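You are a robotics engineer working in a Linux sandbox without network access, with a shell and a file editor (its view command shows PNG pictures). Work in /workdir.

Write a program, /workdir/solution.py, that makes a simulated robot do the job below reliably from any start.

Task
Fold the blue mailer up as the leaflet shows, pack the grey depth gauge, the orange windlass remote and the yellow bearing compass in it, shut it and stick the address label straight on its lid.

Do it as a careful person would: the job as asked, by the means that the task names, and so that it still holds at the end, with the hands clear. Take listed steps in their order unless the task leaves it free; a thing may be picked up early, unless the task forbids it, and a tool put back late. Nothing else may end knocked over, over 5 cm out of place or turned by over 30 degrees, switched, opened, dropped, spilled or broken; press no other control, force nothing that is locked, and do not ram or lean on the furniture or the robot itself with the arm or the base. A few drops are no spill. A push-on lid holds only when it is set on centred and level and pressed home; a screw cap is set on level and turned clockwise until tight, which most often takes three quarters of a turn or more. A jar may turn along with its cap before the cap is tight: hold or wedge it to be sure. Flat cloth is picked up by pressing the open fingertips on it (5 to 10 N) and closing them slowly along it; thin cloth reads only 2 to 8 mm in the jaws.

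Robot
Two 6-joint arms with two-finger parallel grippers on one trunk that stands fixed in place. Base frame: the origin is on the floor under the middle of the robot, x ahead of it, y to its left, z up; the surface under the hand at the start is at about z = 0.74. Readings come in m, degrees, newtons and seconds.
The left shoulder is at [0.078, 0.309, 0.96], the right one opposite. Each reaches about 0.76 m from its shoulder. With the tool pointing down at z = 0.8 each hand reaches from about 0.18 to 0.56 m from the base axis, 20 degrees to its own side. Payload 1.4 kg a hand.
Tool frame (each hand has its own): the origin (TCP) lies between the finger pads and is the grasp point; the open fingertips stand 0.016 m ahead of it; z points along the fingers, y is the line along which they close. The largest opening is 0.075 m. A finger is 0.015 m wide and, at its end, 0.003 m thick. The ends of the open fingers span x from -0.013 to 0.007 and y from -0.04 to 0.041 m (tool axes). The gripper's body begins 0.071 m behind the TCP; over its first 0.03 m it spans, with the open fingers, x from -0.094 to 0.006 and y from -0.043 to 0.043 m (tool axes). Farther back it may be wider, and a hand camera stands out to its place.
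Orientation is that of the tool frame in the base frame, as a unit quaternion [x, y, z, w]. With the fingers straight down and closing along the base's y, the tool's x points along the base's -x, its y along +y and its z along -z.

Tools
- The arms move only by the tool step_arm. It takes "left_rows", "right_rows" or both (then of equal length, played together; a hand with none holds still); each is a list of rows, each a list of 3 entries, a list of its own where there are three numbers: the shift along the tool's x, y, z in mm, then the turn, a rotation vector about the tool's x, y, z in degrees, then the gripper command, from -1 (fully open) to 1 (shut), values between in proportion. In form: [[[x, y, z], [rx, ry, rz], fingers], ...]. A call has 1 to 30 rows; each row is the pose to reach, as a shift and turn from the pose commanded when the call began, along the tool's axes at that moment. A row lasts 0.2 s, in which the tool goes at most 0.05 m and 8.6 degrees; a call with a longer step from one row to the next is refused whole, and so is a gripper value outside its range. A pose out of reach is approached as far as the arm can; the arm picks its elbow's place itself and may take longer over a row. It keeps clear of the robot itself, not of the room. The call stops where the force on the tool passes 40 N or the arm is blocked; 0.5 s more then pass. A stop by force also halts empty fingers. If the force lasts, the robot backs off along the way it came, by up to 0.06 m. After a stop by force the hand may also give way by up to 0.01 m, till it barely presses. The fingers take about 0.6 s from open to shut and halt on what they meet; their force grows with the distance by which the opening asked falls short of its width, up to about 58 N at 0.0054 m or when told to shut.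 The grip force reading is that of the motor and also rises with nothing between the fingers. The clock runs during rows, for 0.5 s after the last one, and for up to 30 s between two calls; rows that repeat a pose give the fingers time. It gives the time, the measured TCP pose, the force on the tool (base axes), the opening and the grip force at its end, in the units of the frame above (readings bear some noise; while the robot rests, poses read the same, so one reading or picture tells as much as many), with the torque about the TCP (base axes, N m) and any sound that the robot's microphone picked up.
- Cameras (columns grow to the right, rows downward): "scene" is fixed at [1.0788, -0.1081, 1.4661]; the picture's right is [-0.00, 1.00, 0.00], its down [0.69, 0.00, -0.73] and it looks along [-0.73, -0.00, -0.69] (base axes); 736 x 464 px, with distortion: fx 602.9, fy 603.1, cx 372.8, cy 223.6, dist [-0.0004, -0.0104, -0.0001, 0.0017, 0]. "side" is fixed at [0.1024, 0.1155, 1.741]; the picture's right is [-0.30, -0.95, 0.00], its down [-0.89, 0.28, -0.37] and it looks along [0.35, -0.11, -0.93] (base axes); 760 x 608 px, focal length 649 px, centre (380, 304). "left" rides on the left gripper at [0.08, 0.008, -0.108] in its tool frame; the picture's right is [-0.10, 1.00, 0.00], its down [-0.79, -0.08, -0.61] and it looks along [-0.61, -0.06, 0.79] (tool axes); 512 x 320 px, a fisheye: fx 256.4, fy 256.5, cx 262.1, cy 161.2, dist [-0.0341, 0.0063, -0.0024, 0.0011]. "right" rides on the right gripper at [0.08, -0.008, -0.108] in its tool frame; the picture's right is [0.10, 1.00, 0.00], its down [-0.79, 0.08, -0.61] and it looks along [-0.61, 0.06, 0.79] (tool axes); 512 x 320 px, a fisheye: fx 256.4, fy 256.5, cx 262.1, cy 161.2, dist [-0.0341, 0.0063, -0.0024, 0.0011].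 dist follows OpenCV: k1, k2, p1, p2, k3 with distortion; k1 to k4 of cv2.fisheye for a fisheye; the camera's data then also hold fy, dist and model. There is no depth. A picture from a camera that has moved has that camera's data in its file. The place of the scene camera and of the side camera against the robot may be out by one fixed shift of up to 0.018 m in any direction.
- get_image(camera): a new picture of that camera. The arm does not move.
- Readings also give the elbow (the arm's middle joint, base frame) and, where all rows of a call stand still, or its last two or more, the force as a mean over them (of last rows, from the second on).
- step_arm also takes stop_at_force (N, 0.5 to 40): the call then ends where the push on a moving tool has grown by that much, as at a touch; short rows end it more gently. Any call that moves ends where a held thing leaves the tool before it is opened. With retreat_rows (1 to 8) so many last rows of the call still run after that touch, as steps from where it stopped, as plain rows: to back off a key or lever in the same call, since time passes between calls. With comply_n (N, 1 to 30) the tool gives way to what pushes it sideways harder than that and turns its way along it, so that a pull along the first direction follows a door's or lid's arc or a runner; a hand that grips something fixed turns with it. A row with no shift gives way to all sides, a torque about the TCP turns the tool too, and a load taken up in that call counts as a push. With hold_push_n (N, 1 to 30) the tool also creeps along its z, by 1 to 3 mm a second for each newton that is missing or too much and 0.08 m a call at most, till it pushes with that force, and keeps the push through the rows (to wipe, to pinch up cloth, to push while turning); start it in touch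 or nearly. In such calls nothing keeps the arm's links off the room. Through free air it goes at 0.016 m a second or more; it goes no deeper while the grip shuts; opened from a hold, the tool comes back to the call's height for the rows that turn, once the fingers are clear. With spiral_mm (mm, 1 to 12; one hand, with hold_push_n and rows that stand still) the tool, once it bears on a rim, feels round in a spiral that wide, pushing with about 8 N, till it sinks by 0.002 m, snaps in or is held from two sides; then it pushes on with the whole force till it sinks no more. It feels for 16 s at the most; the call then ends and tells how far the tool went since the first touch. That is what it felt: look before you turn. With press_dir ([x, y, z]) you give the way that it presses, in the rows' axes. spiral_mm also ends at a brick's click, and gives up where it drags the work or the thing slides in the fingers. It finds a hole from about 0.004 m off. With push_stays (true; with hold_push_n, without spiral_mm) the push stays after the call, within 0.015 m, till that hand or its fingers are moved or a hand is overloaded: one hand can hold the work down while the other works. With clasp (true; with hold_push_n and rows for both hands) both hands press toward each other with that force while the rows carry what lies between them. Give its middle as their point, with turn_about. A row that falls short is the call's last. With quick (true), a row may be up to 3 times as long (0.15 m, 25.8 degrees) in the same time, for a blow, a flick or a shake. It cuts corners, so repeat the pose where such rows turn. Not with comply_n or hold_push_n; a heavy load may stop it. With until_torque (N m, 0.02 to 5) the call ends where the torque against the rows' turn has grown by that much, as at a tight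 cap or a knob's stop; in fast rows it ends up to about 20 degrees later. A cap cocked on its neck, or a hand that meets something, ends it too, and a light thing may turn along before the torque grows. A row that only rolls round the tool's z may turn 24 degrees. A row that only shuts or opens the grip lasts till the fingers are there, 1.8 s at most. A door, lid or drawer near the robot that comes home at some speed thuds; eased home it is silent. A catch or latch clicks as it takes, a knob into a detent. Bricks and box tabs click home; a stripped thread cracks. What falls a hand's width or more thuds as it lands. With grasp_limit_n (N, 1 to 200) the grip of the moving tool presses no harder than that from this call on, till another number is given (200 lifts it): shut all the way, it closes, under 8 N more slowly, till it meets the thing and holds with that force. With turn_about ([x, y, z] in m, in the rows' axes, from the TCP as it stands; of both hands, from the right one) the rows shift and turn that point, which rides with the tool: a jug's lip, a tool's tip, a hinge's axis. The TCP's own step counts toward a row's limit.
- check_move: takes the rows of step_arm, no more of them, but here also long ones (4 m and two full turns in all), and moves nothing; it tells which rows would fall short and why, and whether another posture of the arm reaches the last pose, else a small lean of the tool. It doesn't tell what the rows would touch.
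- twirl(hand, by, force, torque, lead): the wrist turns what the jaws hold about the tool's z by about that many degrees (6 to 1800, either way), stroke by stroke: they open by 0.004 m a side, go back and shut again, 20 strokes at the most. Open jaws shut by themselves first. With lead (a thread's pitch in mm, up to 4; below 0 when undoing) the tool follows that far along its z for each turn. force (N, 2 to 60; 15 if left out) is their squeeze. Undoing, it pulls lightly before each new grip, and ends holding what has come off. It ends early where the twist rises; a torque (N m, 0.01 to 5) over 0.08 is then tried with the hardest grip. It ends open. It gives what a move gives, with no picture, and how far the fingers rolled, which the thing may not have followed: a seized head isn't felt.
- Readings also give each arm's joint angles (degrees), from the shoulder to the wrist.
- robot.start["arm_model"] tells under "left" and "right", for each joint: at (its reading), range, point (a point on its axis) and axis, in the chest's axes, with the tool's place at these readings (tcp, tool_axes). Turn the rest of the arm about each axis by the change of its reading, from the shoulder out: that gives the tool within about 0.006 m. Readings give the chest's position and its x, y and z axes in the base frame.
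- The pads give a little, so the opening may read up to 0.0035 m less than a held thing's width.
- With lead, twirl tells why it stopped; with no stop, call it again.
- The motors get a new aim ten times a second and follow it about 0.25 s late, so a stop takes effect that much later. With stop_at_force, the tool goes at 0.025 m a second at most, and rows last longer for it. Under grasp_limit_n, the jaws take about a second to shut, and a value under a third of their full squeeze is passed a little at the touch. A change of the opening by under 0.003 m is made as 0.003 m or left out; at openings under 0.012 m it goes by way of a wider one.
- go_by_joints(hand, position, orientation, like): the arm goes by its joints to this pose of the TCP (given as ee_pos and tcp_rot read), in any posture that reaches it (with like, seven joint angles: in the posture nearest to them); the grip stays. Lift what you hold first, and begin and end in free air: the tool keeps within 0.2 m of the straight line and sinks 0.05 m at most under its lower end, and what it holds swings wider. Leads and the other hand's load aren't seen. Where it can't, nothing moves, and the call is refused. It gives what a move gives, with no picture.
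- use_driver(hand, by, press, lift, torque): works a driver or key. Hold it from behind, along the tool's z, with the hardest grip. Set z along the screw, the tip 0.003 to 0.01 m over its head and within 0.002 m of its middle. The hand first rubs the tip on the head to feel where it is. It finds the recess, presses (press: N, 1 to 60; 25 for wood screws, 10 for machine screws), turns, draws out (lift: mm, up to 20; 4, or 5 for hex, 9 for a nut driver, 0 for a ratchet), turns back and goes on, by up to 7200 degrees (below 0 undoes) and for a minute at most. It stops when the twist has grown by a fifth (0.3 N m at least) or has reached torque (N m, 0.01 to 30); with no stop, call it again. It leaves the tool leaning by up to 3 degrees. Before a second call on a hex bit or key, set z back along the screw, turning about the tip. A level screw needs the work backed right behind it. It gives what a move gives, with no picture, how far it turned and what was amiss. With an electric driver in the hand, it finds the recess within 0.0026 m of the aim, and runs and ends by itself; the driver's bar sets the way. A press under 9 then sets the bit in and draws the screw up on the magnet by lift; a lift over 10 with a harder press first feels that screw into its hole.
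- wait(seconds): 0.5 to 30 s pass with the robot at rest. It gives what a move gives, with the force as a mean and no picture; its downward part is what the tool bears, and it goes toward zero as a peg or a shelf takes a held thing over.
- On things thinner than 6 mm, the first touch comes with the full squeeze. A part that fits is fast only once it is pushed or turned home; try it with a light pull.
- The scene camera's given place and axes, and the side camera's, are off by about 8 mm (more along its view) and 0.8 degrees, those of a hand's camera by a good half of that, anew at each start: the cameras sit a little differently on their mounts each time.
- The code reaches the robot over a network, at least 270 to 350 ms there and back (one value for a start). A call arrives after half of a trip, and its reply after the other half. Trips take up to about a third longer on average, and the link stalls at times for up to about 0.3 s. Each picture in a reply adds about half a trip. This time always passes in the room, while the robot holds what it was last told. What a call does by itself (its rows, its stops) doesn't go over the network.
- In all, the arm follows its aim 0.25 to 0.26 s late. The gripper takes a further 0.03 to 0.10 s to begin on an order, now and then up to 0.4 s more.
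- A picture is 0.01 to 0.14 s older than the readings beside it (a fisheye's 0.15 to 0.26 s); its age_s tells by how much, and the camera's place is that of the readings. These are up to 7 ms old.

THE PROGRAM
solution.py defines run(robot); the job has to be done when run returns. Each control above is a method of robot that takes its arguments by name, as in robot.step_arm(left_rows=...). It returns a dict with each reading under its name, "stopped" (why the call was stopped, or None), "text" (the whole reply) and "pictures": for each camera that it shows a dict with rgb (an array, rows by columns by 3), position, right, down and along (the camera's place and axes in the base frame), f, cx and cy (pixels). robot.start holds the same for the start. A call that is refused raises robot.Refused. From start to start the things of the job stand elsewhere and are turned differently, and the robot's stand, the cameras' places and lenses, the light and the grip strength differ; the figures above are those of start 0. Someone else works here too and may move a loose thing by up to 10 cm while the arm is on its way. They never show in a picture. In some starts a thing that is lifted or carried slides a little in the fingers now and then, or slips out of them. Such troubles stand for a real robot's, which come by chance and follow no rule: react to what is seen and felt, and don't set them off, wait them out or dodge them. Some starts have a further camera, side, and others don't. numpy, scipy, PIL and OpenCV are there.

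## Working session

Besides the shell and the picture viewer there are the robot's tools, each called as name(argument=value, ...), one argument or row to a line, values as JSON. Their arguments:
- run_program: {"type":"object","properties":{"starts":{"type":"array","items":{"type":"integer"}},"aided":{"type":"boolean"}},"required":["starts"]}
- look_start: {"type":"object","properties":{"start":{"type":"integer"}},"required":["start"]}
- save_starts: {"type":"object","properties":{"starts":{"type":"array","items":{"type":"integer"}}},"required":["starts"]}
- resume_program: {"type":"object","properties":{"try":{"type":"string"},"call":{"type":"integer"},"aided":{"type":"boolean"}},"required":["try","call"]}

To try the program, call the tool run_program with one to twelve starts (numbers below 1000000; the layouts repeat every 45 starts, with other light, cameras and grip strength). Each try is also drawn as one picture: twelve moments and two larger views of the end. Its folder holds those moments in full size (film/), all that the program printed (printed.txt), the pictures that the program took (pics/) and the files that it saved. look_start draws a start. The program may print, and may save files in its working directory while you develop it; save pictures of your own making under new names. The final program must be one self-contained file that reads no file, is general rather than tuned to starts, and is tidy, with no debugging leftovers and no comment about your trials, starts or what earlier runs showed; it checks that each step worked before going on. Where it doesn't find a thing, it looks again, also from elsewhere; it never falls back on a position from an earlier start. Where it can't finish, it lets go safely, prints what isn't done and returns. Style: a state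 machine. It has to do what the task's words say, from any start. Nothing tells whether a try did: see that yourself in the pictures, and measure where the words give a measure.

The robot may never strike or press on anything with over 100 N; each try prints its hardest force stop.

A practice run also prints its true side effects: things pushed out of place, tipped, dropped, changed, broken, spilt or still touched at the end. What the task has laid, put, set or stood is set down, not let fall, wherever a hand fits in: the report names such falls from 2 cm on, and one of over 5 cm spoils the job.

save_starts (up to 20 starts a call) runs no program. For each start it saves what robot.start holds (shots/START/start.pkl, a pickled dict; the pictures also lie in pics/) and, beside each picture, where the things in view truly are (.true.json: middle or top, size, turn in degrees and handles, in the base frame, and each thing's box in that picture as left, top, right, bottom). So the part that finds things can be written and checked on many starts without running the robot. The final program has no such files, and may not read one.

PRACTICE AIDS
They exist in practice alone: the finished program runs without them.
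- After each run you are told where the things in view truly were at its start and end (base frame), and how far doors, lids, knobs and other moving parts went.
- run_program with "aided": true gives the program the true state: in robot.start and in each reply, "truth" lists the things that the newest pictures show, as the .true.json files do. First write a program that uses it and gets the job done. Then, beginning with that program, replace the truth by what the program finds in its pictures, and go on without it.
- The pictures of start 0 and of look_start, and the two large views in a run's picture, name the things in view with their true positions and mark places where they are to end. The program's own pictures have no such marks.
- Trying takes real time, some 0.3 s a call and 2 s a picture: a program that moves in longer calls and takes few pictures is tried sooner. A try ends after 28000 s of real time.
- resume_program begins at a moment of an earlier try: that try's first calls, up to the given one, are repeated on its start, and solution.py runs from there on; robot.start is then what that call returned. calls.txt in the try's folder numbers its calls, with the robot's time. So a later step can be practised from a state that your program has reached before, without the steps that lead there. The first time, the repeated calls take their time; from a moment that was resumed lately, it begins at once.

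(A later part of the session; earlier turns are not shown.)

View /workdir/runs/086_start141/film.png

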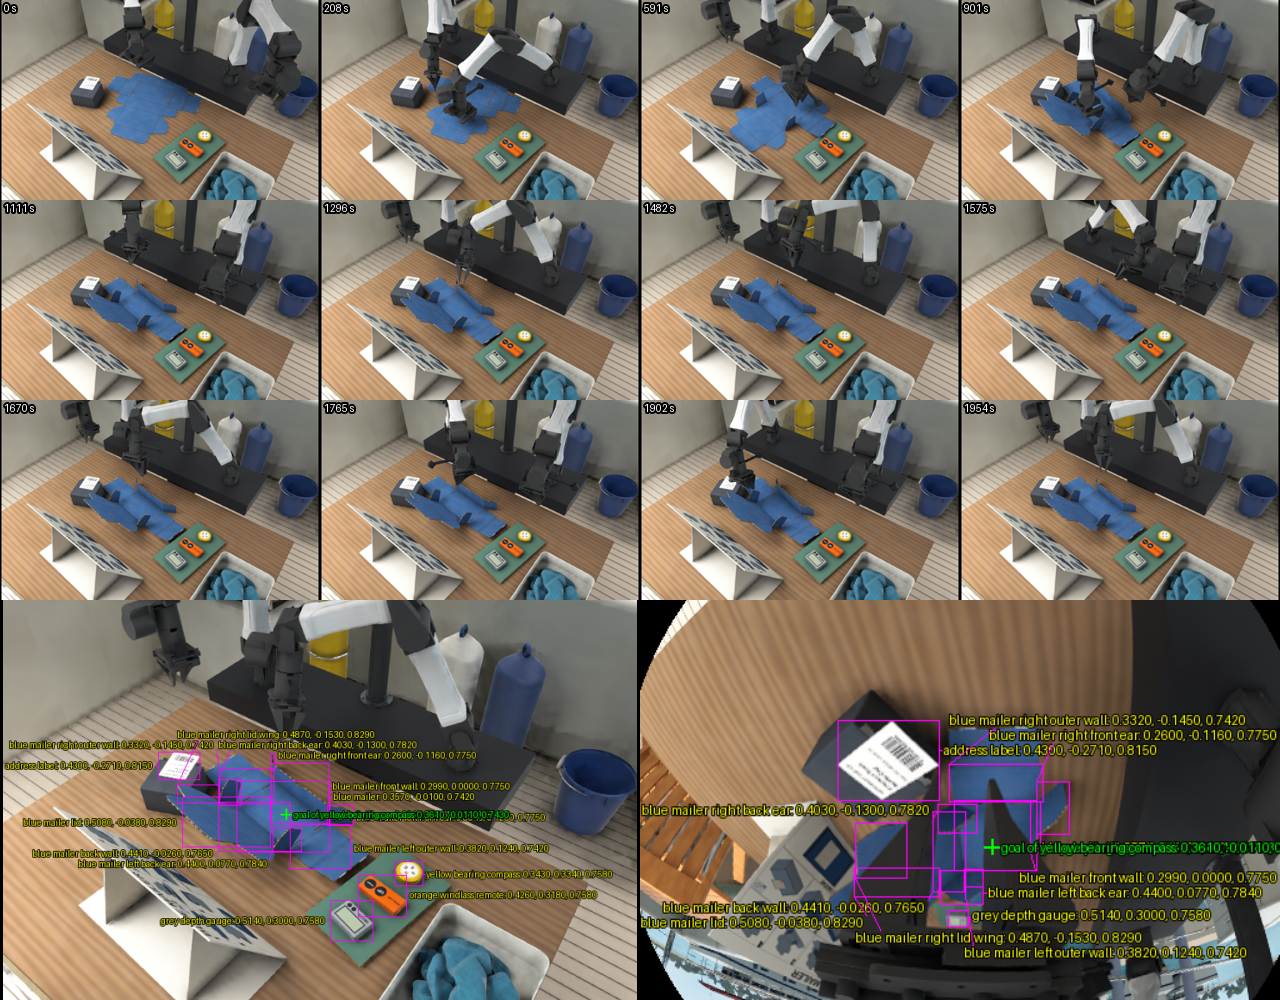

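View /workdir/runs/086_start142/film.png

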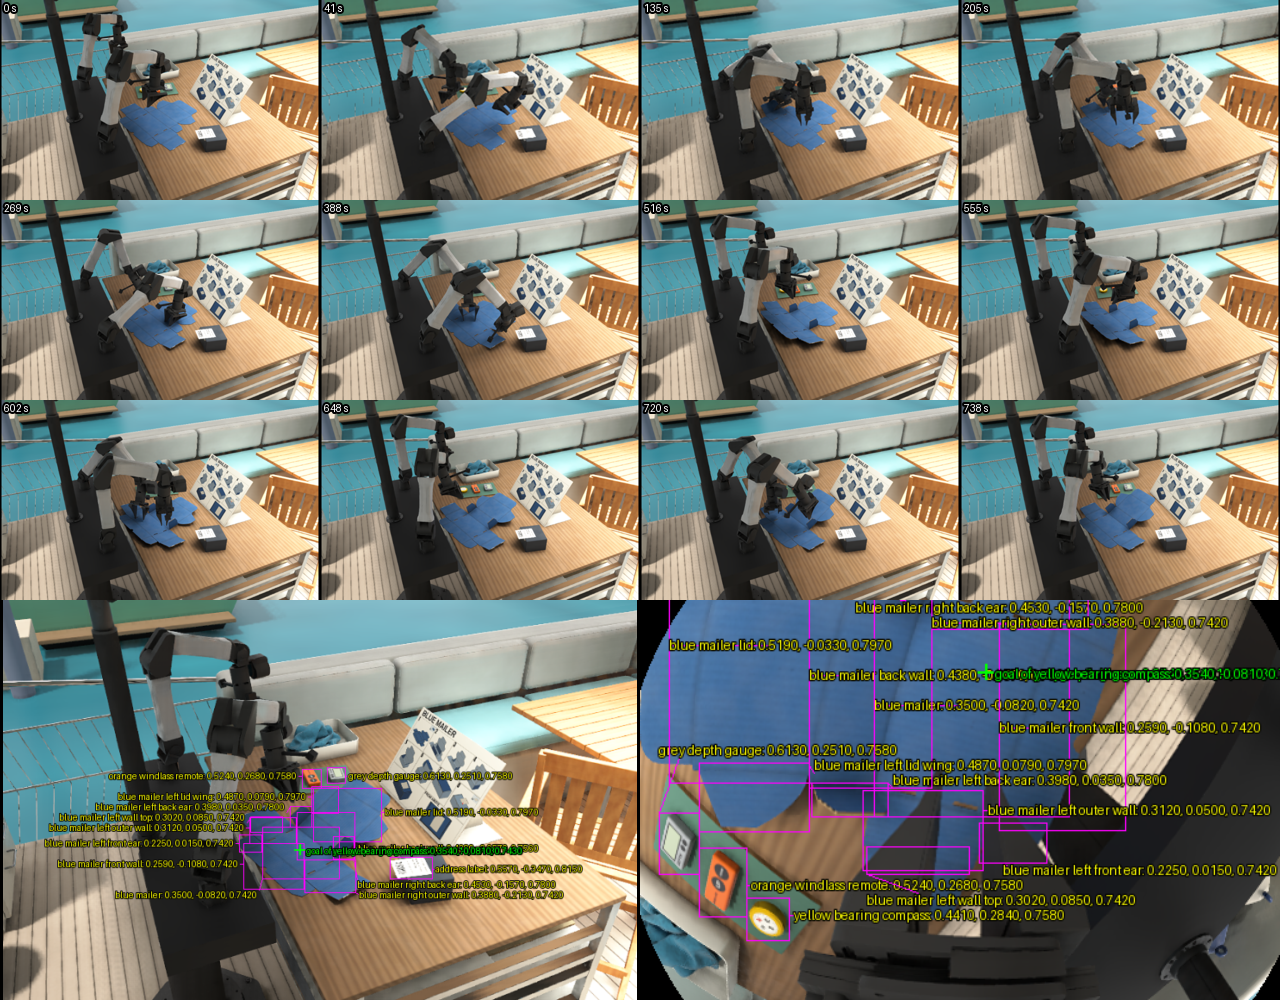

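View /workdir/runs/086_start145/film.png

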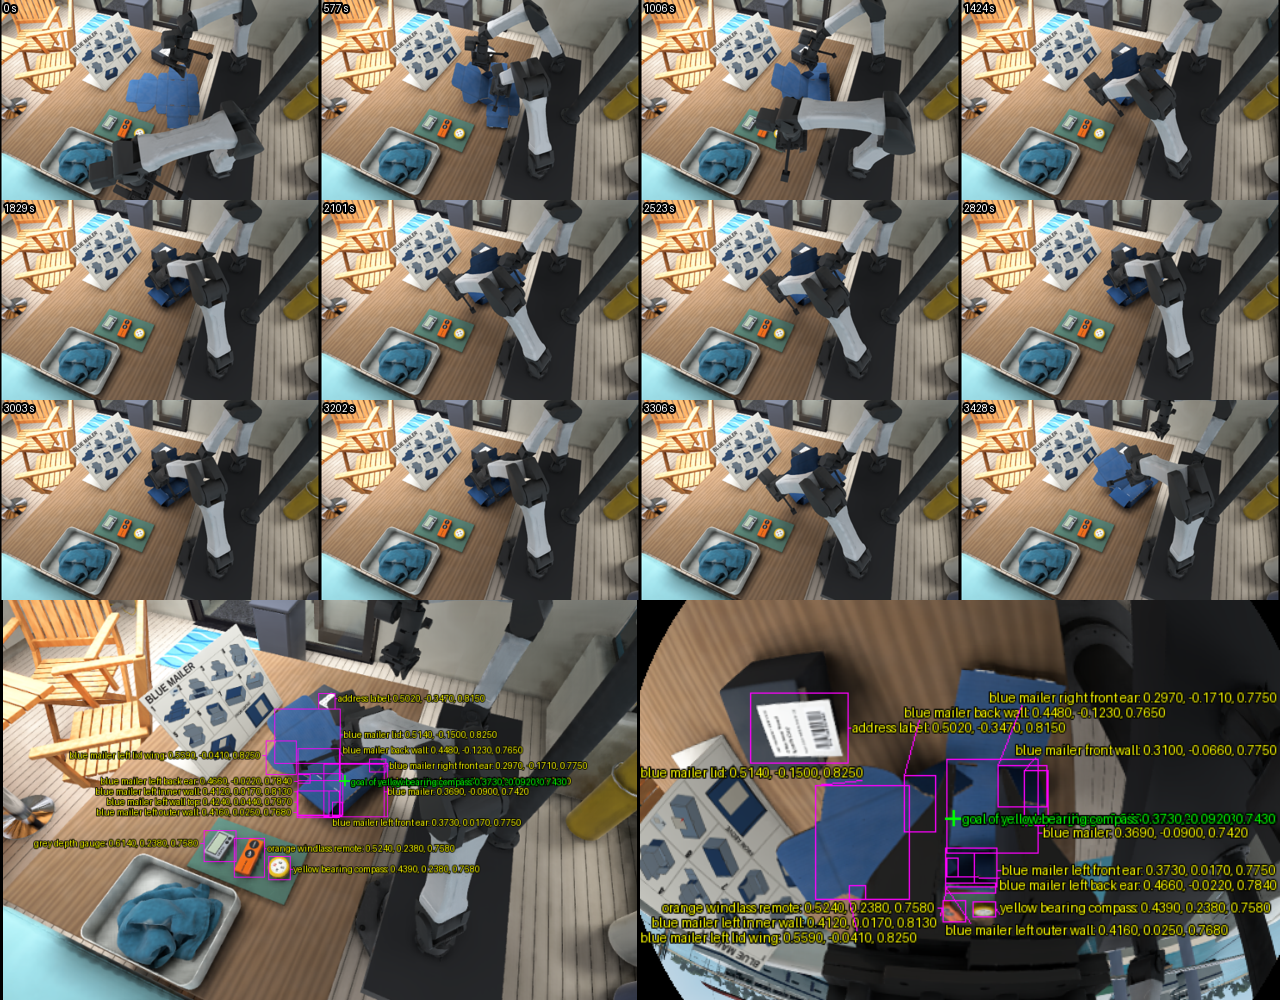

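```bash
cd /workdir/dev; cat p60_hands.py
```

```text
# ---------------------------------------------------------------- choosing hands and places, and doing the folds

ROOMY, TIGHT = 0.7, 0.45
EITHER = (-1, 1)
ANY_LEAN = [(-180, 180), (-50, 50), (-45, 45)]
BACK_EAR_GRIP = [(0.08, 0.115), (0.02, 0.047), (-90, 120), EITHER]
WALL_GRIP = [(-0.042, 0.03), (0.022, 0.045), (-46, 46), EITHER]
FRONT_GRIP = [(-0.08, 0.08), (0.022, 0.04), (-46, 46), EITHER]
ANY_PUSH = [(0.016, 0.022)] + 2 * [(-180, 180), (-58, 58), (-45, 45)]
INNER_GRIP = [(-0.045, 0.045), (0.025, 0.052), (-100, 100), EITHER]
ROLL = [(-0.03, 0.025), (-45, 10), (14, 30)]
SEAT = [(-0.02, 0.02), EITHER, (-25, 25), (-14, 14), (0.004, 0.05)]


def card_balls(mailer):
    """The mailer's cut edges as balls in its own frame."""
    index = np.flatnonzero(SAMPLE_CUT & ~SAMPLE_SLIT)[::2]
    points = carry(mailer.at(np.eye(4)).frames()[SAMPLE_PANEL[index]], vector(*SAMPLE_PLACE[index].T, CARD / 2))
    return vector(*points.T, CARD / 2)


def hands_for(name):
    """Both hands, first the one on that panel's side."""
    return ('left', 'right') if name.startswith('left') else ('right', 'left')


def either(hands, build, bounds):
    """The options to do one errand with one of these hands."""
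    return [[Errand(hand, build, bounds)] for hand in hands]


class Hoist:
    """A hand that holds the back wall up by an ear: its step to do so, and its steps to leave or to ease the wall down."""

    def __init__(self, hand, steps):
        start, last = steps['enter'][-1], steps['work'][-1]
        self.hand, self.leave, self.extra = hand, steps['leave'], 0
        self.hold = Step(last.pose, CARD, -8 * Z, told=0, moment=last.moment)
        self.down = steps['work'][::-1] + [Step(start.pose, CARD, card=start.card, told=0)]

    def further(self, mailer, degrees):
        """Aims to hold the wall that much higher."""
        motion = Flap(mailer, 'back').folding(degrees)
        self.hold, self.leave = self.hold.moved(motion), [step.moved(motion) for step in self.leave]
        self.extra += degrees


class Hands(Workplace):
    """Plans manoeuvres and carries them out.

    An option is a list of errands: the first is to be done now, the others must be possible at the same place.
    """

    def __init__(self, robot):
        super().__init__(robot)
        self.wish = None        # the spot where the mailer had best lie
        self.cramped = 0        # how often in a row no room was found; then other spots and closer shaves are tried
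        self.unsure = {}        # ranges of the folds that were worked on and are not yet measured
        self.letting_go = None  # the hand that helps with one errand, and its steps to leave the mailer
        self.hoist = None       # while a hand holds the back wall up
        self.carrier = None     # the hand that carries an item or the label

    def free_hands(self, first='left'):
        busy = self.hoist.hand if self.hoist else self.carrier
        return [hand for hand in (first, OTHER[first]) if hand != busy]

    def states_of(self, worker):
        """A function that gives the states through which a worker takes the mailer, wherever that then lies."""
        folds = [step.card.folds for step in worker().steps][::-2]
        return lambda: [self.mailer] + [self.mailer.folded(state) for state in folds[::-1]]

    def bearing_down(self, press=15):
        """Makes the errands on which the other hand could hold the mailer still for a worker."""
        def hold(worker):
            pushes, states, hand = worker().steps, self.states_of(worker), OTHER[worker.hand]
            if not self.locked:
                return [Errand(hand, lambda *p: bear_down(states(), pushes, press, *p), [
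                    (-0.05, 0.06 if self.mailer.folds['back'] > 3 else 0.24), (-0.16, 0.16), (-180, 180), (-40, 40), (0.035, 0.07)])]
            side = hand if hand in self.locked else self.locked[0]
            return [Errand(hand, lambda *p: wall_grip(states(), side, 12, *p), WALL_GRIP),
                    Errand(hand, lambda *p: wall_grip(states(), 'front', 10, *p), FRONT_GRIP)][:len(self.locked)]
        return hold

    def roomiest(self, errands, other, enough=ROOMY):
        """The plan for the first of the errands that has room, else the best one."""
        plans = []
        for errand in errands:
            plans.append(self.plan(errand, other))
            if plans[-1].margin > enough:
                break
        return max(plans, key=lambda plan: plan.margin)

    def team(self, errand, hold):
        """The least margin and the plans of a worker and its helper, who take turns to make room for each other."""
        teams, other = [], None
        for attempt in range(3):
            worker = self.plan(errand, other)
            if worker.margin < 0 and other is None:
                return worker.margin, worker, None
            helper = self.roomiest(hold(worker), self.sweep(worker))
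            teams.append((min(worker.margin, helper.margin), worker, helper))
            if helper.margin > min(teams[0][1].margin - 0.01, ROOMY) and worker.margin > min(teams[0][1].margin - 0.15, ROOMY):
                break
            other = self.sweep(self.roomiest(hold(worker), self.sweep(worker, 0.08)) if attempt == 0 else helper)
        return max(teams, key=lambda team: team[0])

    def choose(self, options, hold=None):
        """The least margin, the errand and the helper's errand of the first option that has room, else of the best."""
        best = (-np.inf,)
        for errand, *others in options:
            if hold:
                margin, worker, helper = self.team(errand, hold)
            else:
                worker, helper = self.plan(errand, self.parked(OTHER[errand.hand])), None
                margin = worker.margin
            margin = min([margin] + [self.plan(other).margin for other in others if margin > 0])
            best = max(best, (margin, worker, helper), key=lambda choice: choice[0])
            if margin > ROOMY:
                break
        return best

    def station(self, errands):
        """The errands' least margin with the mailer at the spot that suits them best, and that spot."""
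        balls, back, start = card_balls(self.mailer), inverse(self.mailer.place), spot_of(self.mailer.place)
        cuts = np.cumsum([3] + [len(errand.bounds) for errand in errands[:-1]])
        lack = min(self.room.gaps(moved_balls(self.mailer.place, balls)).min(), 0)

        def margins(tries):
            spots, *numbers = np.split(tries, cuts, 1)
            places, halfway = on_table(spots), on_table((spots + start) / 2)
            return np.column_stack(
                [self.room.gaps(moved_balls(places, balls)).min(1) / 0.008, (spots[:, 0] - self.room.edge - 0.06) / 0.025,
                 (self.room.gaps(moved_balls(halfway, balls)).min(1) - lack) / 0.008 + 1.5]
                + [self.margins(errand.hand, errand.build(*own.T), None, places @ back) for errand, own in zip(errands, numbers)])

        wish = self.wish + bool(self.cramped) * self.random.uniform(-1, 1, 3) * (0.04, 0.05, 25)
        bounds = [(0.26, 0.44), (wish[1] - 0.12, wish[1] + 0.1), (-55, 35)]
        best = optimise(lambda tries: merit(margins(tries), -size((tries[:, :3] - wish) / (0.15, 0.5, 80))),
                        *zip(*bounds + [bound for errand in errands for bound in errand.bounds]), self.random, 360, 8)[0]
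        return margins(best[None]).min(), best[:3]

    def way_to(self, spot):
        """Places through which the mailer can slide to a spot without brushing anything, or None."""
        balls, start, share = card_balls(self.mailer), spot_of(self.mailer.place), np.linspace(0, 1, 25)[:, None]

        def places(bends):
            bulge = bends[..., None, :3] * (1 - share) + bends[..., None, 3:] * share
            return on_table(start + share * (spot - start) + 4 * share * (1 - share) * bulge * (0.07, 0.07, 20))

        def gaps(bends):
            return self.room.gaps(moved_balls(places(bends), balls)).min(-1)

        def lack(bends):
            off_table = self.room.edge + 0.05 - places(bends)[..., 0, 3]
            return np.maximum(np.maximum(wanted - gaps(bends), off_table), 0).max(-1)

        bends = np.zeros(6)
        ends = gaps(bends)[[0, -1]]
        wanted = np.minimum(0.008, np.minimum(ends[0] + 0.015 * share, ends[1] + 0.015 * (1 - share)))[:, 0]
        if lack(bends) > 0.002:
            bends = optimise(lambda tries: -lack(tries) - 0.0015 * size(tries), [-1] * 6, [1] * 6, self.random, 80, 7)[0]
        return list(places(bends)[4::4]) if gaps(bends).min() > min(0.0045, *ends) - 0.001 else None

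    def handles(self):
        """The standing flaps by which the mailer can be slid before it has a finished wall."""
        return [side + ' back ear' for side in ('right', 'left') if 65 < self.mailer.folds[side + ' back ear'] < 110]

    def slide(self, spot):
        """Slides the mailer to a spot, by a finished wall or else by a standing ear; tells whether it could.

        A back wall that is half up is held a little higher on the way: were it bent back, the lid would tip the blank over.
        """
        way = self.way_to(spot)
        if way is None:
            return False

        def states():
            back = self.mailer.folds['back']
            led = self.mailer.folded({'back': back + 6 * (20 < back < 70)})
            raised = [led.at(shift(0, 0, 0.002) @ place) for place in [self.mailer.place] + way]
            return [self.mailer] + raised + [self.mailer.at(way[-1])]

        options = [option for side in self.locked for option in either(
            hands_for(side), lambda *p, side=side: wall_grip(states(), side, 0, *p), WALL_GRIP)]
        options = options or [option for name in self.handles() for option in either(
            hands_for(name), lambda *p, name=name: crank(self.mailer, name, [name], states(), [], 0, *p), BACK_EAR_GRIP)]
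        margin, worker, _ = self.choose(options)
        if margin < 0.15:
            return False
        self.park(OTHER[worker.hand])
        steps = self.arrive(worker)
        self.grasp(worker.hand, steps)
        arm, legs = self.arms[worker.hand], steps['work'][1:-1]
        for passed, leg in zip(legs[:1] + legs, legs):
            self.motion.move(worker.hand, leg, speed=0.012, rate=3)
            lag, angle = apart(arm.pose, arm.meant)
            if lag > 0.016 or angle > 4.5:
                self.mailer = self.mailer.at(on_table(spot_of(passed.card.place)))
                self.motion.move(worker.hand, passed, speed=0.012, rate=3)
                raise Setback('the mailer has caught on something')
        self.motion.settle([worker.hand])
        self.mailer = steps['work'][-1].card
        self.motion.move(worker.hand, steps['work'][-1:] + steps['leave'], speed=0.015, slips=3)
        self.look(self.eyes.views(worker.hand, 'scene'), 0.007, 3, dict.fromkeys([] if self.locked else legs[0].touch, 5))
        return True

    def prepare(self, options, hold=None):
        """Plans an errand and its helper, if need be after sliding the mailer to where there is room for them."""
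        margin, worker, helper = self.choose(options, hold)
        if margin < TIGHT and (self.locked or self.handles()) and self.mailer.folds['lid'] < 60:
            stations = []
            for errands in 3 * options:
                stations.append(self.station(errands))
                if max(stations, key=lambda station: station[0])[0] > (ROOMY if len(stations) < len(options) else TIGHT):
                    break
            for better, spot in sorted(stations, key=lambda station: -station[0]):
                if better > margin + 0.1 and self.slide(spot):
                    margin, worker, helper = self.choose(options, hold)
                    break
        self.cramped = 0 if margin > max(0.05 - 0.15 * self.cramped, -0.55) else self.cramped + 1
        if self.cramped:
            raise Setback('there is no room for the hands')
        return worker, helper

    def arrive(self, errand, doubts=(), held=None):
        """Takes a hand to the start of its errand, looks at the mailer again, and gives the manoeuvre."""
        first, before = errand()['hover'][0], self.mailer.place
        self.travel(errand.hand, first.pose, first.told, held)
        self.look(self.eyes.views(errand.hand, 'scene'), doubts=doubts)
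        way, angle = apart(before, self.mailer.place)
        if way > 0.012 or angle > 5:
            raise Setback('the mailer has moved')
        steps = errand()
        self.motion.move(errand.hand, steps['hover'])
        self.motion.settle([errand.hand])
        return steps

    def mistrust(self, names):
        """Notes that these panels, or those that carry them, may not stand as they were thought to."""
        for name in (set(names) | {PANELS[name][0] for name in names}) & set(NAMES[1:]) - set(self.fast_panels()):
            angle = self.mailer.folds[name]
            self.unsure[name] = (min(angle - 5, max(angle - 25, 0)), angle + 25)

    def grasp(self, hand, steps, force=25, thinnest=0.001):
        self.motion.move(hand, steps['enter'], speed=0.006)
        for limit in sorted({25, force}) if steps['shut'] else ():
            self.motion.move(hand, steps['shut'], grasp_limit_n=limit)
            if self.arms[hand].opening < thinnest:
                self.mistrust(steps['enter'][-1].touch)
                raise Setback('the fingers hold nothing')

    def begin(self, options, hold=None, doubts=()):
        """Plans one of the options, sets the helper on if it has one, and takes the worker to its start."""
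        if self.hoist:
            busy = self.hoist.hand
            worker = self.roomiest([errand for errand, *_ in options if errand.hand != busy], self.posture(busy))
            if worker.margin < 0.05:
                self.cramped = 1
                raise Setback('there is no room beside the hand that holds the back wall')
            return worker, self.arrive(worker, doubts)
        worker, helper = self.prepare(options, hold)
        self.park(worker.hand if helper else OTHER[worker.hand])
        if helper:
            steps = self.arrive(helper)
            self.grasp(helper.hand, steps)
            self.motion.move(helper.hand, steps['work'][-1], speed=0.008)
            self.letting_go = helper.hand, steps['leave']
        return worker, self.arrive(worker, doubts)

    def let_go(self):
        if self.letting_go:
            (hand, steps), self.letting_go = self.letting_go, None
            self.motion.move(hand, steps, speed=0.015, slips=3)

    def end_hoist(self):
        if self.hoist:
            self.letting_go, self.hoist = (self.hoist.hand, self.hoist.leave), None
        self.let_go()

    def lower_hoist(self):
        """Eases the back wall down before letting go of it: were it to spring back, the lid would tip the blank over."""
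        hoist, self.hoist = self.hoist, None
        self.unsure['back'] = (30, 90)
        self.motion.move(hoist.hand, hoist.down, speed=0.012, slips=3)
        self.mailer = self.mailer.folded({'back': hoist.down[-1].card.folds['back']})
        self.withdraw(hoist.hand)
        self.park(hoist.hand)

    def verify(self, hand, expected):
        """Lets go of the mailer and measures the folds that were worked on."""
        self.mailer = self.mailer.folded(expected)
        self.let_go()
        self.measure(self.free_hands(hand), self.unsure)
        self.unsure = {}

    def withdraw(self, hand):
        """Frees a hand from whatever it was doing, far enough for its fingers to be clear of a wall between them."""
        arm, card = self.arms[hand], self.mailer.frames()
        pose, squeezing = arm.pose, arm.grip < arm.opening - 0.0008
        opening = min(arm.opening + 0.018, OPEN) if squeezing else arm.opening

        def margin(tool):
            joints, stretch = arm.true.solve(tool)
            margins = self.room.margins(Posture(arm, joints, opening), card, self.posture(OTHER[hand]))
            return min(margins.min(), stretch / 5, 1.3)

        if squeezing or arm.load.any() or margin(pose) < 1.3 or carry(pose, (0, 0, TIP))[2] < TABLE + 0.075:
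            ways = [length * unit(Z * up - pose[:3, 2]) for length in (0.08, 0.045) for up in (0, 0.6, 3)]
            away = max((shift(*way) @ pose for way in ways), key=margin)
            self.motion.move(hand, [Step(pose, opening)] * 3 + [Step(away, opening)], speed=0.012, slips=3, grasp_limit_n=200)

    def recover(self):
        """After a setback: takes the hands away and looks how things stand."""
        if self.mailer is None:
            return
        helper, self.letting_go = self.letting_go and self.letting_go[0], None
        if self.hoist and self.arms[self.hoist.hand].opening < 0.001:
            helper, self.hoist = self.hoist.hand, None
            self.unsure['back'] = (30, 90)
        if self.hoist and not self.cramped:
            self.motion.move(self.hoist.hand, self.hoist.hold, speed=0.008, slips=3)
        free = self.free_hands(OTHER[helper or 'right'])
        for hand in free:
            self.withdraw(hand)
        for hand in free:
            self.park(hand)
        if self.hoist and self.cramped:
            self.lower_hoist()
        if self.eyes.calibrated:
            middle = carry(self.mailer.place, 0.03 * Z)
            self.look([self.behold(free[self.random.integers(len(free))], middle), self.eyes.view('scene')], 0.01, 4,
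                      ranges=self.unsure)
            self.measure(free, self.unsure)
            self.unsure = {}

    def pinch(self, name, along):
        """Creases a flat flap, so that its edge stands off the table."""
        worker, steps = self.begin(self.pinching(name, along))
        hand, rest = worker.hand, self.mailer.folds[name]
        self.unsure = {name: (0, 40)}
        self.motion.move(hand, steps['land'], speed=0.004)
        self.motion.move(hand, steps['squeeze'], grasp_limit_n=8)
        for part in (steps['lift'][:4], steps['lift'][4:]):
            self.motion.move(hand, part, grasp_limit_n=8, rate=3)
        caught = self.arms[hand].opening > 1.5 * steps['lift'][0].told
        self.motion.wait(10 if caught else 0.5)
        self.motion.move(hand, steps['leave'], grasp_limit_n=200, slips=3)
        self.verify(hand, {name: 0.6 * (rest + worker.numbers[3]) - 7 if caught else rest})

    def pinching(self, name, along):
        return either(hands_for(name), lambda *p: edge_pinch(self.mailer, name, *p), [along, EITHER, (-35, 35), (31, 50)])

    def push_over(self, name, along, top, press):
        """Pushes a creased flap far over, so that it springs back to upright."""
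        def states():
            angles = [angle for angle in (35, 55, 75, 95, 115, 130, 139) if self.mailer.folds[name] + 5 < angle < top - 3]
            return [self.mailer] + [self.mailer.folded({name: angle}) for angle in angles + [top, 0.595 * top]]

        worker, steps = self.begin(either(hands_for(name), lambda *p: push(states(), name, name, *p), [along] + ANY_PUSH),
                                   self.bearing_down(press), {name: 3})
        hand, ears = worker.hand, [side + ' front ear' for side in SIDE if name == 'front']
        self.unsure = {name: (0, 105)} | dict.fromkeys(ears, (-25, -5))
        self.motion.move(hand, steps['enter'], speed=0.004)
        boost = self.motion.bear(hand, steps['fold'], speed=0.008)
        self.motion.follow({hand: [steps['fold'][-1].boosted(boost)]}, speed=0.008)
        self.motion.wait(12)
        self.motion.move(hand, [step.boosted(min(boost, 1)) for step in steps['leave']], speed=0.015)
        self.verify(hand, {name: 0.595 * top} | dict.fromkeys(ears, -14))

    def cranking(self, name, crease, tops, bounds, hands, end=None, gap=0.022):
        """The options to crank a crease by a flap. A flap that leads another crease is held a little farther in,
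        because card that is bent back does not spring back."""
        def build(top, *grip):
            mailer = self.mailer.folded({name: self.mailer.folds[name] + 7 * (name != crease)})
            return stroke(mailer, name, crease, top, springs_to(top) if end is None else end, 5 * (name != crease), *grip, gap=gap)

        return [option for top in tops for option in either(hands, lambda *p, top=top: build(top, *p), bounds)]

    def crank_over(self, crease, options, doubts, force=200):
        worker, steps = self.begin(options, self.bearing_down(), doubts)
        hand, top = worker.hand, steps['work'][-1].card.folds[crease]
        self.grasp(hand, steps, force)
        rest = self.mailer.folds[crease]
        self.unsure = {crease: (min(rest, top) - 10, max(rest, 0.6 * top) + 6)}
        self.motion.move(hand, steps['work'])
        self.motion.wait(10)
        self.motion.move(hand, steps['ease'] + steps['leave'], speed=0.02, slips=3)
        self.verify(hand, {crease: top if top < rest else max(0.59 * top - (7 if crease == 'back' else 2), rest)})

    def squeeze_over(self, name, top):
        """Folds a wing far over against the lid, so that it springs back to square."""
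        def build(*p):
            return squeeze([self.mailer] + bending(self.mailer, {name: top}, {name: springs_to(top)}), name, *p)

        worker, steps = self.begin(either(hands_for(name), build, [(0.185, 0.215), (0.04, 0.048), (-75, 75), (0, 25), EITHER]),
                                   self.bearing_down(), {name: 3, 'lid': 3})
        hand, count = worker.hand, 1 + int(np.argmax([step.card.folds[name] for step in steps['fold']]))
        self.unsure = {name: (30, 110)}
        self.motion.move(hand, steps['enter'], speed=0.012)
        self.motion.move(hand, steps['fold'][:count], speed=0.008, slips=3, grasp_limit_n=200)
        self.motion.wait(10)
        self.motion.move(hand, steps['fold'][count:] + steps['leave'], speed=0.012, slips=3)
        self.verify(hand, {name: 0.58 * top})

    def raising(self, side, folds=()):
        def states():
            mailer = self.mailer.folded(dict(folds))
            rest = np.array([mailer.folds[name] for name in wall_parts(side)])
            bends = [(angle, rest[1] + 5 * give, rest[2] + 11 * give) for angle, give in
                     ((7, 0.4), (18, 0.8), (32, 1), (48, 1), (64, 1), (80, 1), (88, 1)) if angle > rest[0] + 4]
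            return [mailer] + [mailer.folded(dict(zip(wall_parts(side), bend))) for bend in bends + [(48, *rest[1:])]]

        return Errand(side, lambda *p: push(states(), side + ' inner', side + ' outer', *p), [(-0.035, 0.035)] + ANY_PUSH)

    def rolling(self, side, folds=()):
        return Errand(side, lambda *p: roll(self.mailer.folded(dict(folds)), side, *p), ROLL)

    def raise_side(self, side):
        """Creases a side wall by pushing its inner wall up."""
        outer, _, inner = wall_parts(side)
        steps = self.begin([[self.raising(side)]], self.bearing_down(), {inner: 3})[1]
        self.unsure = {outer: (0, 70), inner: (0, 80)}
        self.motion.move(side, steps['enter'], speed=0.004)
        self.motion.move(side, steps['fold'], speed=0.008)
        self.motion.wait(4)
        self.motion.move(side, steps['leave'], speed=0.015)
        self.verify(side, {outer: 45, inner: self.mailer.folds[inner] + 2})

    def roll_side(self, side):
        outer, top, inner = wall_parts(side)
        steps = self.begin([[self.rolling(side)]], self.bearing_down(), {outer: 3, inner: 3})[1]
        self.unsure, clicks = {outer: (30, 90), inner: (10, 110)}, self.motion.clicks
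        self.motion.move(side, steps['enter'] + steps['bend'][:3], speed=0.01, grasp_limit_n=200)
        self.motion.follow({side: steps['bend'][3:]}, 0.004, speed=0.006, slips=3)
        self.mailer = self.mailer.folded({top: 54})
        self.motion.follow({side: steps['comb']}, 0.004, speed=0.006, slips=3)
        self.motion.wait(8)
        self.motion.follow({side: steps['squeeze']}, 0.003, speed=0.004, slips=3)
        for again, light in (([], 6), ([(steps['again'], 6)], 11)):
            for part, force in again + [(steps['shut'][:2], 50), (steps['shut'][2:], 50)] + [([step] * 2, light) for step in steps['drag']]:
                if self.motion.clicks == clicks:
                    self.motion.move(side, part, speed=0.002, slips=3, grasp_limit_n=force)
            if self.arms[side].load.any():
                self.motion.move(side, [self.arms[side].step.boosted(0)] * 2, slips=3)
        self.motion.move(side, steps['leave'], speed=0.012, slips=3, grasp_limit_n=200)
        self.check_lock(side, clicks)

    def seat_side(self, side):
        clicks, options = self.motion.clicks, either(hands_for(side), lambda *p: seat(self.mailer, side, *p), SEAT)
        worker, steps = self.begin(options, doubts={side + ' outer': 2})
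        self.unsure = {side + ' outer': (30, 90), side + ' inner': (10, 110)}
        self.motion.move(worker.hand, steps['enter'], speed=0.008)
        for step in steps['work']:
            self.motion.move(worker.hand, [step] * 2, speed=0.003)
        self.motion.move(worker.hand, steps['leave'], speed=0.01)
        self.check_lock(side, clicks)

    def check_lock(self, side, clicks):
        """Takes a wall as locked if its tabs have clicked, and else measures how it stands."""
        standing = dict(zip(wall_parts(side), (90, 82, 98)))
        if self.motion.clicks == clicks:
            self.verify(side, standing)
            if self.mailer.folds[side + ' outer'] < 82 or self.mailer.folds[side + ' inner'] < 60:
                self.mailer = self.mailer.folded({side + ' top': 54, side + ' inner': 62})
            return
        self.locked.append(side)
        self.unsure = {}
        self.mailer = self.mailer.folded(standing | dict.fromkeys(ears_of(side), 90) | {'front': 88.5, 'back': 89})
        self.end_hoist()
        self.look(self.eyes.views(*SIDE, 'scene'), 0.008, 4, {'lid': 3})
```

```bash
cd /workdir/dev; sed -n 1,275p p70_job.py
```

```text
# ---------------------------------------------------------------- the job

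MOVING = [(rake, [0.03], [EITHER, (-8, 8), (-8, 8), (-50, 50)]),
          (drag, [], [(-0.03, 0.03), (-0.02, 0.02), (0.012, 0.05), (-180, 180), (-60, 60)]),
          (rake, [0.0], [EITHER, (-90, 90), (-58, 58), (-45, 45)])]
LAYING = [(-12, 12), (-180, 180)]
LABELLING = [(-0.028, 0.028), (-100, 100), (0, 40), EITHER, EITHER, (8, 40)]


class Job(Hands):
    """The states of the job. Each either finds its work done or does one step of it, and names the next state."""

    def __init__(self, robot):
        super().__init__(robot)
        self.places = {}   # of the board, the leaflet, the label and the items that are not packed
        self.packed, self.labelled, self.front_top = [], False, 148
        self.item = None   # the item that is being packed
        self.put_off = []  # the items that were left for later, because they were hard to get at
        self.grip = None   # the tool's pose in the frame of what it carries
        self.taken = None  # the manoeuvre with which that was picked up
        self.tries = collections.Counter()  # by panel, so that a fold that has failed is tried in another way

    def note(self, name, place):
        """Keeps a thing's place, and the hands away from it."""
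        self.places[name] = place
        if name == 'board':
            foot = on_table(spot_of(place) - (0, 0, 180 * round(yaw_of(place) / 180)))
            self.places[name] = shift(0, 0, BOARD_TOP - TABLE) @ foot
            self.room.add(name, foot, (*BOARD.half, BOARD_TOP - TABLE))
            self.room.add('basket', foot @ shift(0.07, 0.25, 0), (0.23, 0.15, 0.068))
        elif name == 'leaflet':
            self.room.add(name, place @ shift(-0.003, 0, 0) @ LEAFLET_BOX, (0.1, 0.23, 0.16))
        elif name == 'label':
            self.room.add('feeder', on_table(spot_of(place @ shift(FEEDER[0], 0, 0))), (0.06, 0.06, FEEDER_TOP - TABLE))
            self.room.add(name, place, (*LABEL.half, 0.001))
        else:
            self.room.add(name, place, (*ITEMS[name].half, ITEMS[name].height))

    def over_mailer(self, place, beyond=0.0):
        return depth_inside('floor', carry(inverse(self.mailer.place), place[:3, 3])) > -beyond

    def ground_at(self, place):
        """The level and the shades of what an item would lie on there."""
        if (abs(carry(inverse(self.places['board']), place[:3, 3])[:2]) < BOARD.half).all():
            return BOARD_TOP, ('green',)
        if self.over_mailer(place):
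            return TABLE + CARD, ('blue',)
        return TABLE, GROUND

    def sight(self, name, views):
        """Looks for a thing where it was, then round about, then everywhere; tells whether the views show it."""
        shape, level = {'board': (BOARD, BOARD_TOP), 'label': (LABEL, FEEDER_TOP)}.get(name) or (ITEMS[name], BOARD_TOP)

        def guesses():
            if name in self.places:
                yield self.places[name].copy()
            for known in [name] + ['board'] * (name in ITEMS):
                if known in self.places:
                    x, y = self.places[known][:2, 3]
                    yield search(views, shape, level, region=(x - 0.16, x + 0.16, y - 0.14, y + 0.14))[0]
            yield search(views, shape, level)[0]

        for place in guesses():
            other = ('dark', 'wood') if name == 'label' else None
            if name in ITEMS:
                place[2, 3], other = self.ground_at(place)
            place, match = refine(views, shape, place, (0.01, 0.01, 10), self.random, card=self.mailer.frames(), other=other)
            if name == 'label' and self.over_mailer(place, 0.03):
                continue
            if match > (0.33 if name == self.item and self.over_mailer(place) and self.over_mailer(self.places[name]) else 0.42):
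                self.note(name, place)
                return True
        return False

    def seek_out(self, name, hand, point=None):
        """Looks for a thing from near where it was, and if need be from other places."""
        point = self.places[name][:3, 3] if point is None else point
        for wander in (0, 0.04, 0.1, 0.2):
            view = self.behold(hand, point + wander * unit(self.random.normal(size=3) * (1, 1, 0)))
            if self.sight(name, [view] + (self.eyes.views(*self.eyes.fixed) if wander else [])):
                return
        raise Setback(f'the {name} is not to be seen')

    def approach(self, name, errand):
        """Takes a hand to the start of its errand at a loose thing, looks at that again, and gives the manoeuvre."""
        first, before = errand()['hover'][0], self.places[name]
        self.travel(errand.hand, first.pose, first.told)
        seen = self.sight(name, self.eyes.views(errand.hand, 'scene'))
        if not seen:
            self.seek_out(name, errand.hand)
        way, angle = apart(before, self.places[name])
        if way > 0.012 or angle > 10:
            raise Setback(f'the {name} is not where it was')
        if not seen:
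            self.travel(errand.hand, first.pose, first.told)
        self.room.remove(name)
        steps = errand()
        self.motion.move(errand.hand, steps['hover'])
        self.motion.settle([errand.hand])
        return steps

    def check_grip(self, shape, views, doubt, sag=np.eye(4)):
        """Looks how a thing lies in the fingers, in which it may have slid; tells whether the views show it there."""
        expected = self.arms[self.carrier].pose @ inverse(self.grip) @ sag
        place, match = refine(views, shape, expected, doubt, self.random)
        way, angle = apart(expected, place)
        if match > 0.42 and (way > 0.004 or angle > 3):
            self.grip = inverse(place) @ expected @ self.grip
        return match > 0.3

    def left_to_do(self):
        done = {'fold the mailer up': len(self.locked) == 2} | {f'pack the {name}': name in self.packed for name in ITEMS}
        done |= {'shut the lid': self.mailer is not None and self.mailer.folds['lid'] > 84, 'stick the label on': self.labelled}
        return [step for step in done if not done[step]]

    def give_up(self):
        """Puts back what a hand carries, and takes both hands away."""
        with contextlib.suppress(*TROUBLES):
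            if self.carrier:
                hand, steps, self.carrier = self.carrier, self.taken, None
                self.travel(hand, steps['lift'][-1].pose, 0)
                self.motion.move(hand, steps['lift'][::-1] + steps['shut'] + 2 * steps['enter'] + steps['hover'], speed=0.012, slips=3)
        with contextlib.suppress(*TROUBLES):
            self.cramped = 1
            self.recover()

    def survey(self):
        self.find_blank()
        self.calibrate()
        return 'find the things'

    def find_things(self):
        middle, fixed = self.mailer.place[:3, 3], self.eyes.views(*self.eyes.fixed)
        ahead = [self.behold(hand, middle + (0.33, 0.1 * s, 0), unit(2 * X - Z), 0.1) for hand, s in SIDE.items()]
        aside = {hand: middle + (0.17, 0.31 * s, 0) for hand, s in SIDE.items()}
        views = self.look(ahead + [self.behold(hand, aside[hand], radius=0.1) for hand in SIDE] + fixed).views
        self.room.edge = near_edge(views, middle[0] - 0.06)
        leaflet, score = search(views[:4], LEAFLET, TABLE, 0.003, 2, yaws=(-14, 15),
                                region=(middle[0] + 0.22, middle[0] + 0.55, middle[1] - 0.45, middle[1] + 0.45))
        if score > 0.45:
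            self.note('leaflet', leaflet)
        for name in ('board', 'label', *ITEMS):
            hand = 'right' if name == 'label' else 'left'
            if not self.sight(name, views):
                self.seek_out(name, hand, self.places['board'][:3, 3] if name in ITEMS else aside[hand])
        self.wish = vector(0.385, min(self.places['board'][1, 3] - 0.34, -0.06), 5)
        return 'crease the flaps'

    def crease_flaps(self):
        """Creases the inner walls, so that a finger fits under them, and stands the back ears up."""
        folds = self.mailer.folds
        inners = [side + ' inner' for side in SIDE if folds[side + ' inner'] < 9]
        ears = sorted((side + ' back ear' for side in ('right', 'left') if folds[side + ' back ear'] < 76), key=lambda name: -folds[name])
        for name in inners:
            if not ears or (folds[ears[0]] < 6 and self.choose(self.pinching(name, (-0.012, 0.012)))[0] > TIGHT):
                self.pinch(name, (-0.012, 0.012))
                return 'crease the flaps'
        if not ears:
            return 'lift the back'
        if folds[ears[0]] < 6:
            self.pinch(max(ears, key=lambda name: min(self.choose(self.pinching(name, (0.075, 0.104)))[0], ROOMY)), (0.075, 0.104))
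        else:
            self.push_over(ears[0], (0.075, 0.104), 148, 15)
        return 'crease the flaps'

    def hoisting(self, tops, end=None):
        return [option for top in tops for side in ('right', 'left')
                for option in self.cranking(side + ' back ear', 'back', [top], BACK_EAR_GRIP, [side], end)]

    def lift_back(self):
        """Creases the back wall, which lifts the lid off the table."""
        back = self.mailer.folds['back']
        if back > 41:
            return 'fold the front'
        self.crank_over('back', self.hoisting([90, 84] if back > 18 else [90, 84, 58]), dict.fromkeys(['back'] + self.handles(), 3))
        return 'lift the back'

    def fold_front(self):
        front = self.mailer.folds['front']
        if front > 85.5:
            return 'fold the ears'
        if front < 17:
            self.pinch('front', (-0.085, 0.085))
        else:
            self.front_top = min(self.front_top + (88 - front) / 0.6, 156) if front > 70 else 148
            self.push_over('front', (-0.085, 0.085), self.front_top, 21)
        return 'fold the front'

    def askew_ears(self):
        """The free ears that do not stand square. One that leans out would jam its side wall as that rises."""
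        sides = [side for side in self.free_hands('right') if self.mailer.folds[side + ' outer'] < 30]
        ears = [side + part for part in (' front ear', ' back ear') for side in sides]
        return [name for name in ears if abs(self.mailer.folds[name] - 90) > (7.5 if self.tries[name] < 2 else 18)]

    def fold_ears(self):
        for name in self.askew_ears()[:1]:
            self.tries[name] += 1
            along, top = (-0.112, -0.085) if 'front' in name else (0.085, 0.112), 147 if self.mailer.folds[name] < 90 else 86
            options = self.cranking(name, name, [top], [along, (0.02, 0.045), (-130, 130), EITHER], hands_for(name), 85)
            self.crank_over(name, options, {name: 3}, 25)
        return 'fold the ears' if self.askew_ears() else 'lock the walls'

    def hoist_back(self):
        """One hand raises the back wall by its ear and holds it, so that the other can roll the far side wall in."""
        if not self.hoist:
            top = 89.5 - 0.4 * self.mailer.folds['lid']
            options = [[hoist, self.raising(side, {'back': 90}), self.rolling(side, {'back': 90, side + ' outer': 45})]
                       for hoist, in self.hoisting([top], top) for side in [OTHER[hoist.hand]]]
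            options.sort(key=lambda option: -self.mailer.folds[option[1].hand + ' outer'] // 25)
            worker, steps = self.begin(options, self.bearing_down(), {'back': 3} | dict.fromkeys(self.handles(), 5))
            if self.askew_ears():
                self.let_go()
                return 'fold the ears'
            self.grasp(worker.hand, steps, 200)
            self.unsure = {'back': (30, 90)}
            self.motion.move(worker.hand, steps['work'])
            self.hoist, self.unsure = Hoist(worker.hand, steps), {}
        self.mailer = self.mailer.folded({'back': 88})
        self.motion.move(self.hoist.hand, [self.hoist.hold] * 2, speed=0.006)
        self.let_go()
        self.look(self.eyes.views(OTHER[self.hoist.hand], 'scene'), doubts={'back': 3, 'lid': 3})
        lack = 88.5 - self.mailer.folds['back']
        if lack < 4:
            return 'lock the walls'
        if self.hoist.extra > 12:
            self.cramped = 1
            raise Setback('the back wall does not come upright')
        self.hoist.further(self.mailer, min(lack, 10))
        return 'hoist the back'

    def lock_walls(self):
        if self.locked:
            self.wish = vector(0.37, min(self.places['board'][1, 3] - 0.23, 0), 0)
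        if len(self.locked) == 2:
            return 'fetch an item'
        if self.askew_ears():
            return 'fold the ears'
        if not self.locked and not self.hoist:
            return 'hoist the back'
        side = OTHER[self.locked[0] if self.locked else self.hoist.hand]
        parts = wall_parts(side)
        outer, top, inner = (self.mailer.folds[name] for name in parts)
        if outer > 82 and top + inner > 165:
            self.seat_side(side)
        elif outer > 30:
            self.roll_side(side)
        elif inner < 42 and self.tries[parts[0]] % 3 < 2:
            self.raise_side(side)
            if self.mailer.folds[parts[0]] < 30:
                self.tries[parts[0]] += 1
                self.measure(self.free_hands(side), dict.fromkeys(ears_of(side), (65, 100)))
        else:
            self.tries[parts[0]] += 1
            self.crank_over(parts[0], self.cranking(parts[2], parts[0], (86, 72), INNER_GRIP, [side]), {parts[2]: 3}, 25)
        return 'lock the walls'

    def laying(self, grip, cant, spin):
        shape = ITEMS[self.item]
        slot = self.mailer.place @ shift(*SLOTS[self.item], CARD) @ frame(turn(Z, spin if shape.turns == 1 else 90 + 90 * sign(spin)))
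        return lay(self.mailer, shape, slot, grip, cant)

    def grips(self, askew, lean):
        """The bounds of the numbers for taking the item."""
        shape = ITEMS[self.item]
        along, askew = (0.4 * shape.half[0], askew) if shape.turns > 1 else (0, 180)
        return [(-along, along), (-lean, lean), EITHER, (-askew, askew), (-8, 8)]

    def taking(self, place, *p):
        return take(self.mailer, ITEMS[self.item], place, item_grip(*p[:3]), *p[3:])

    def easy_grips(self, askew):
        return [EITHER] + self.grips(askew, 0)[2:]
```

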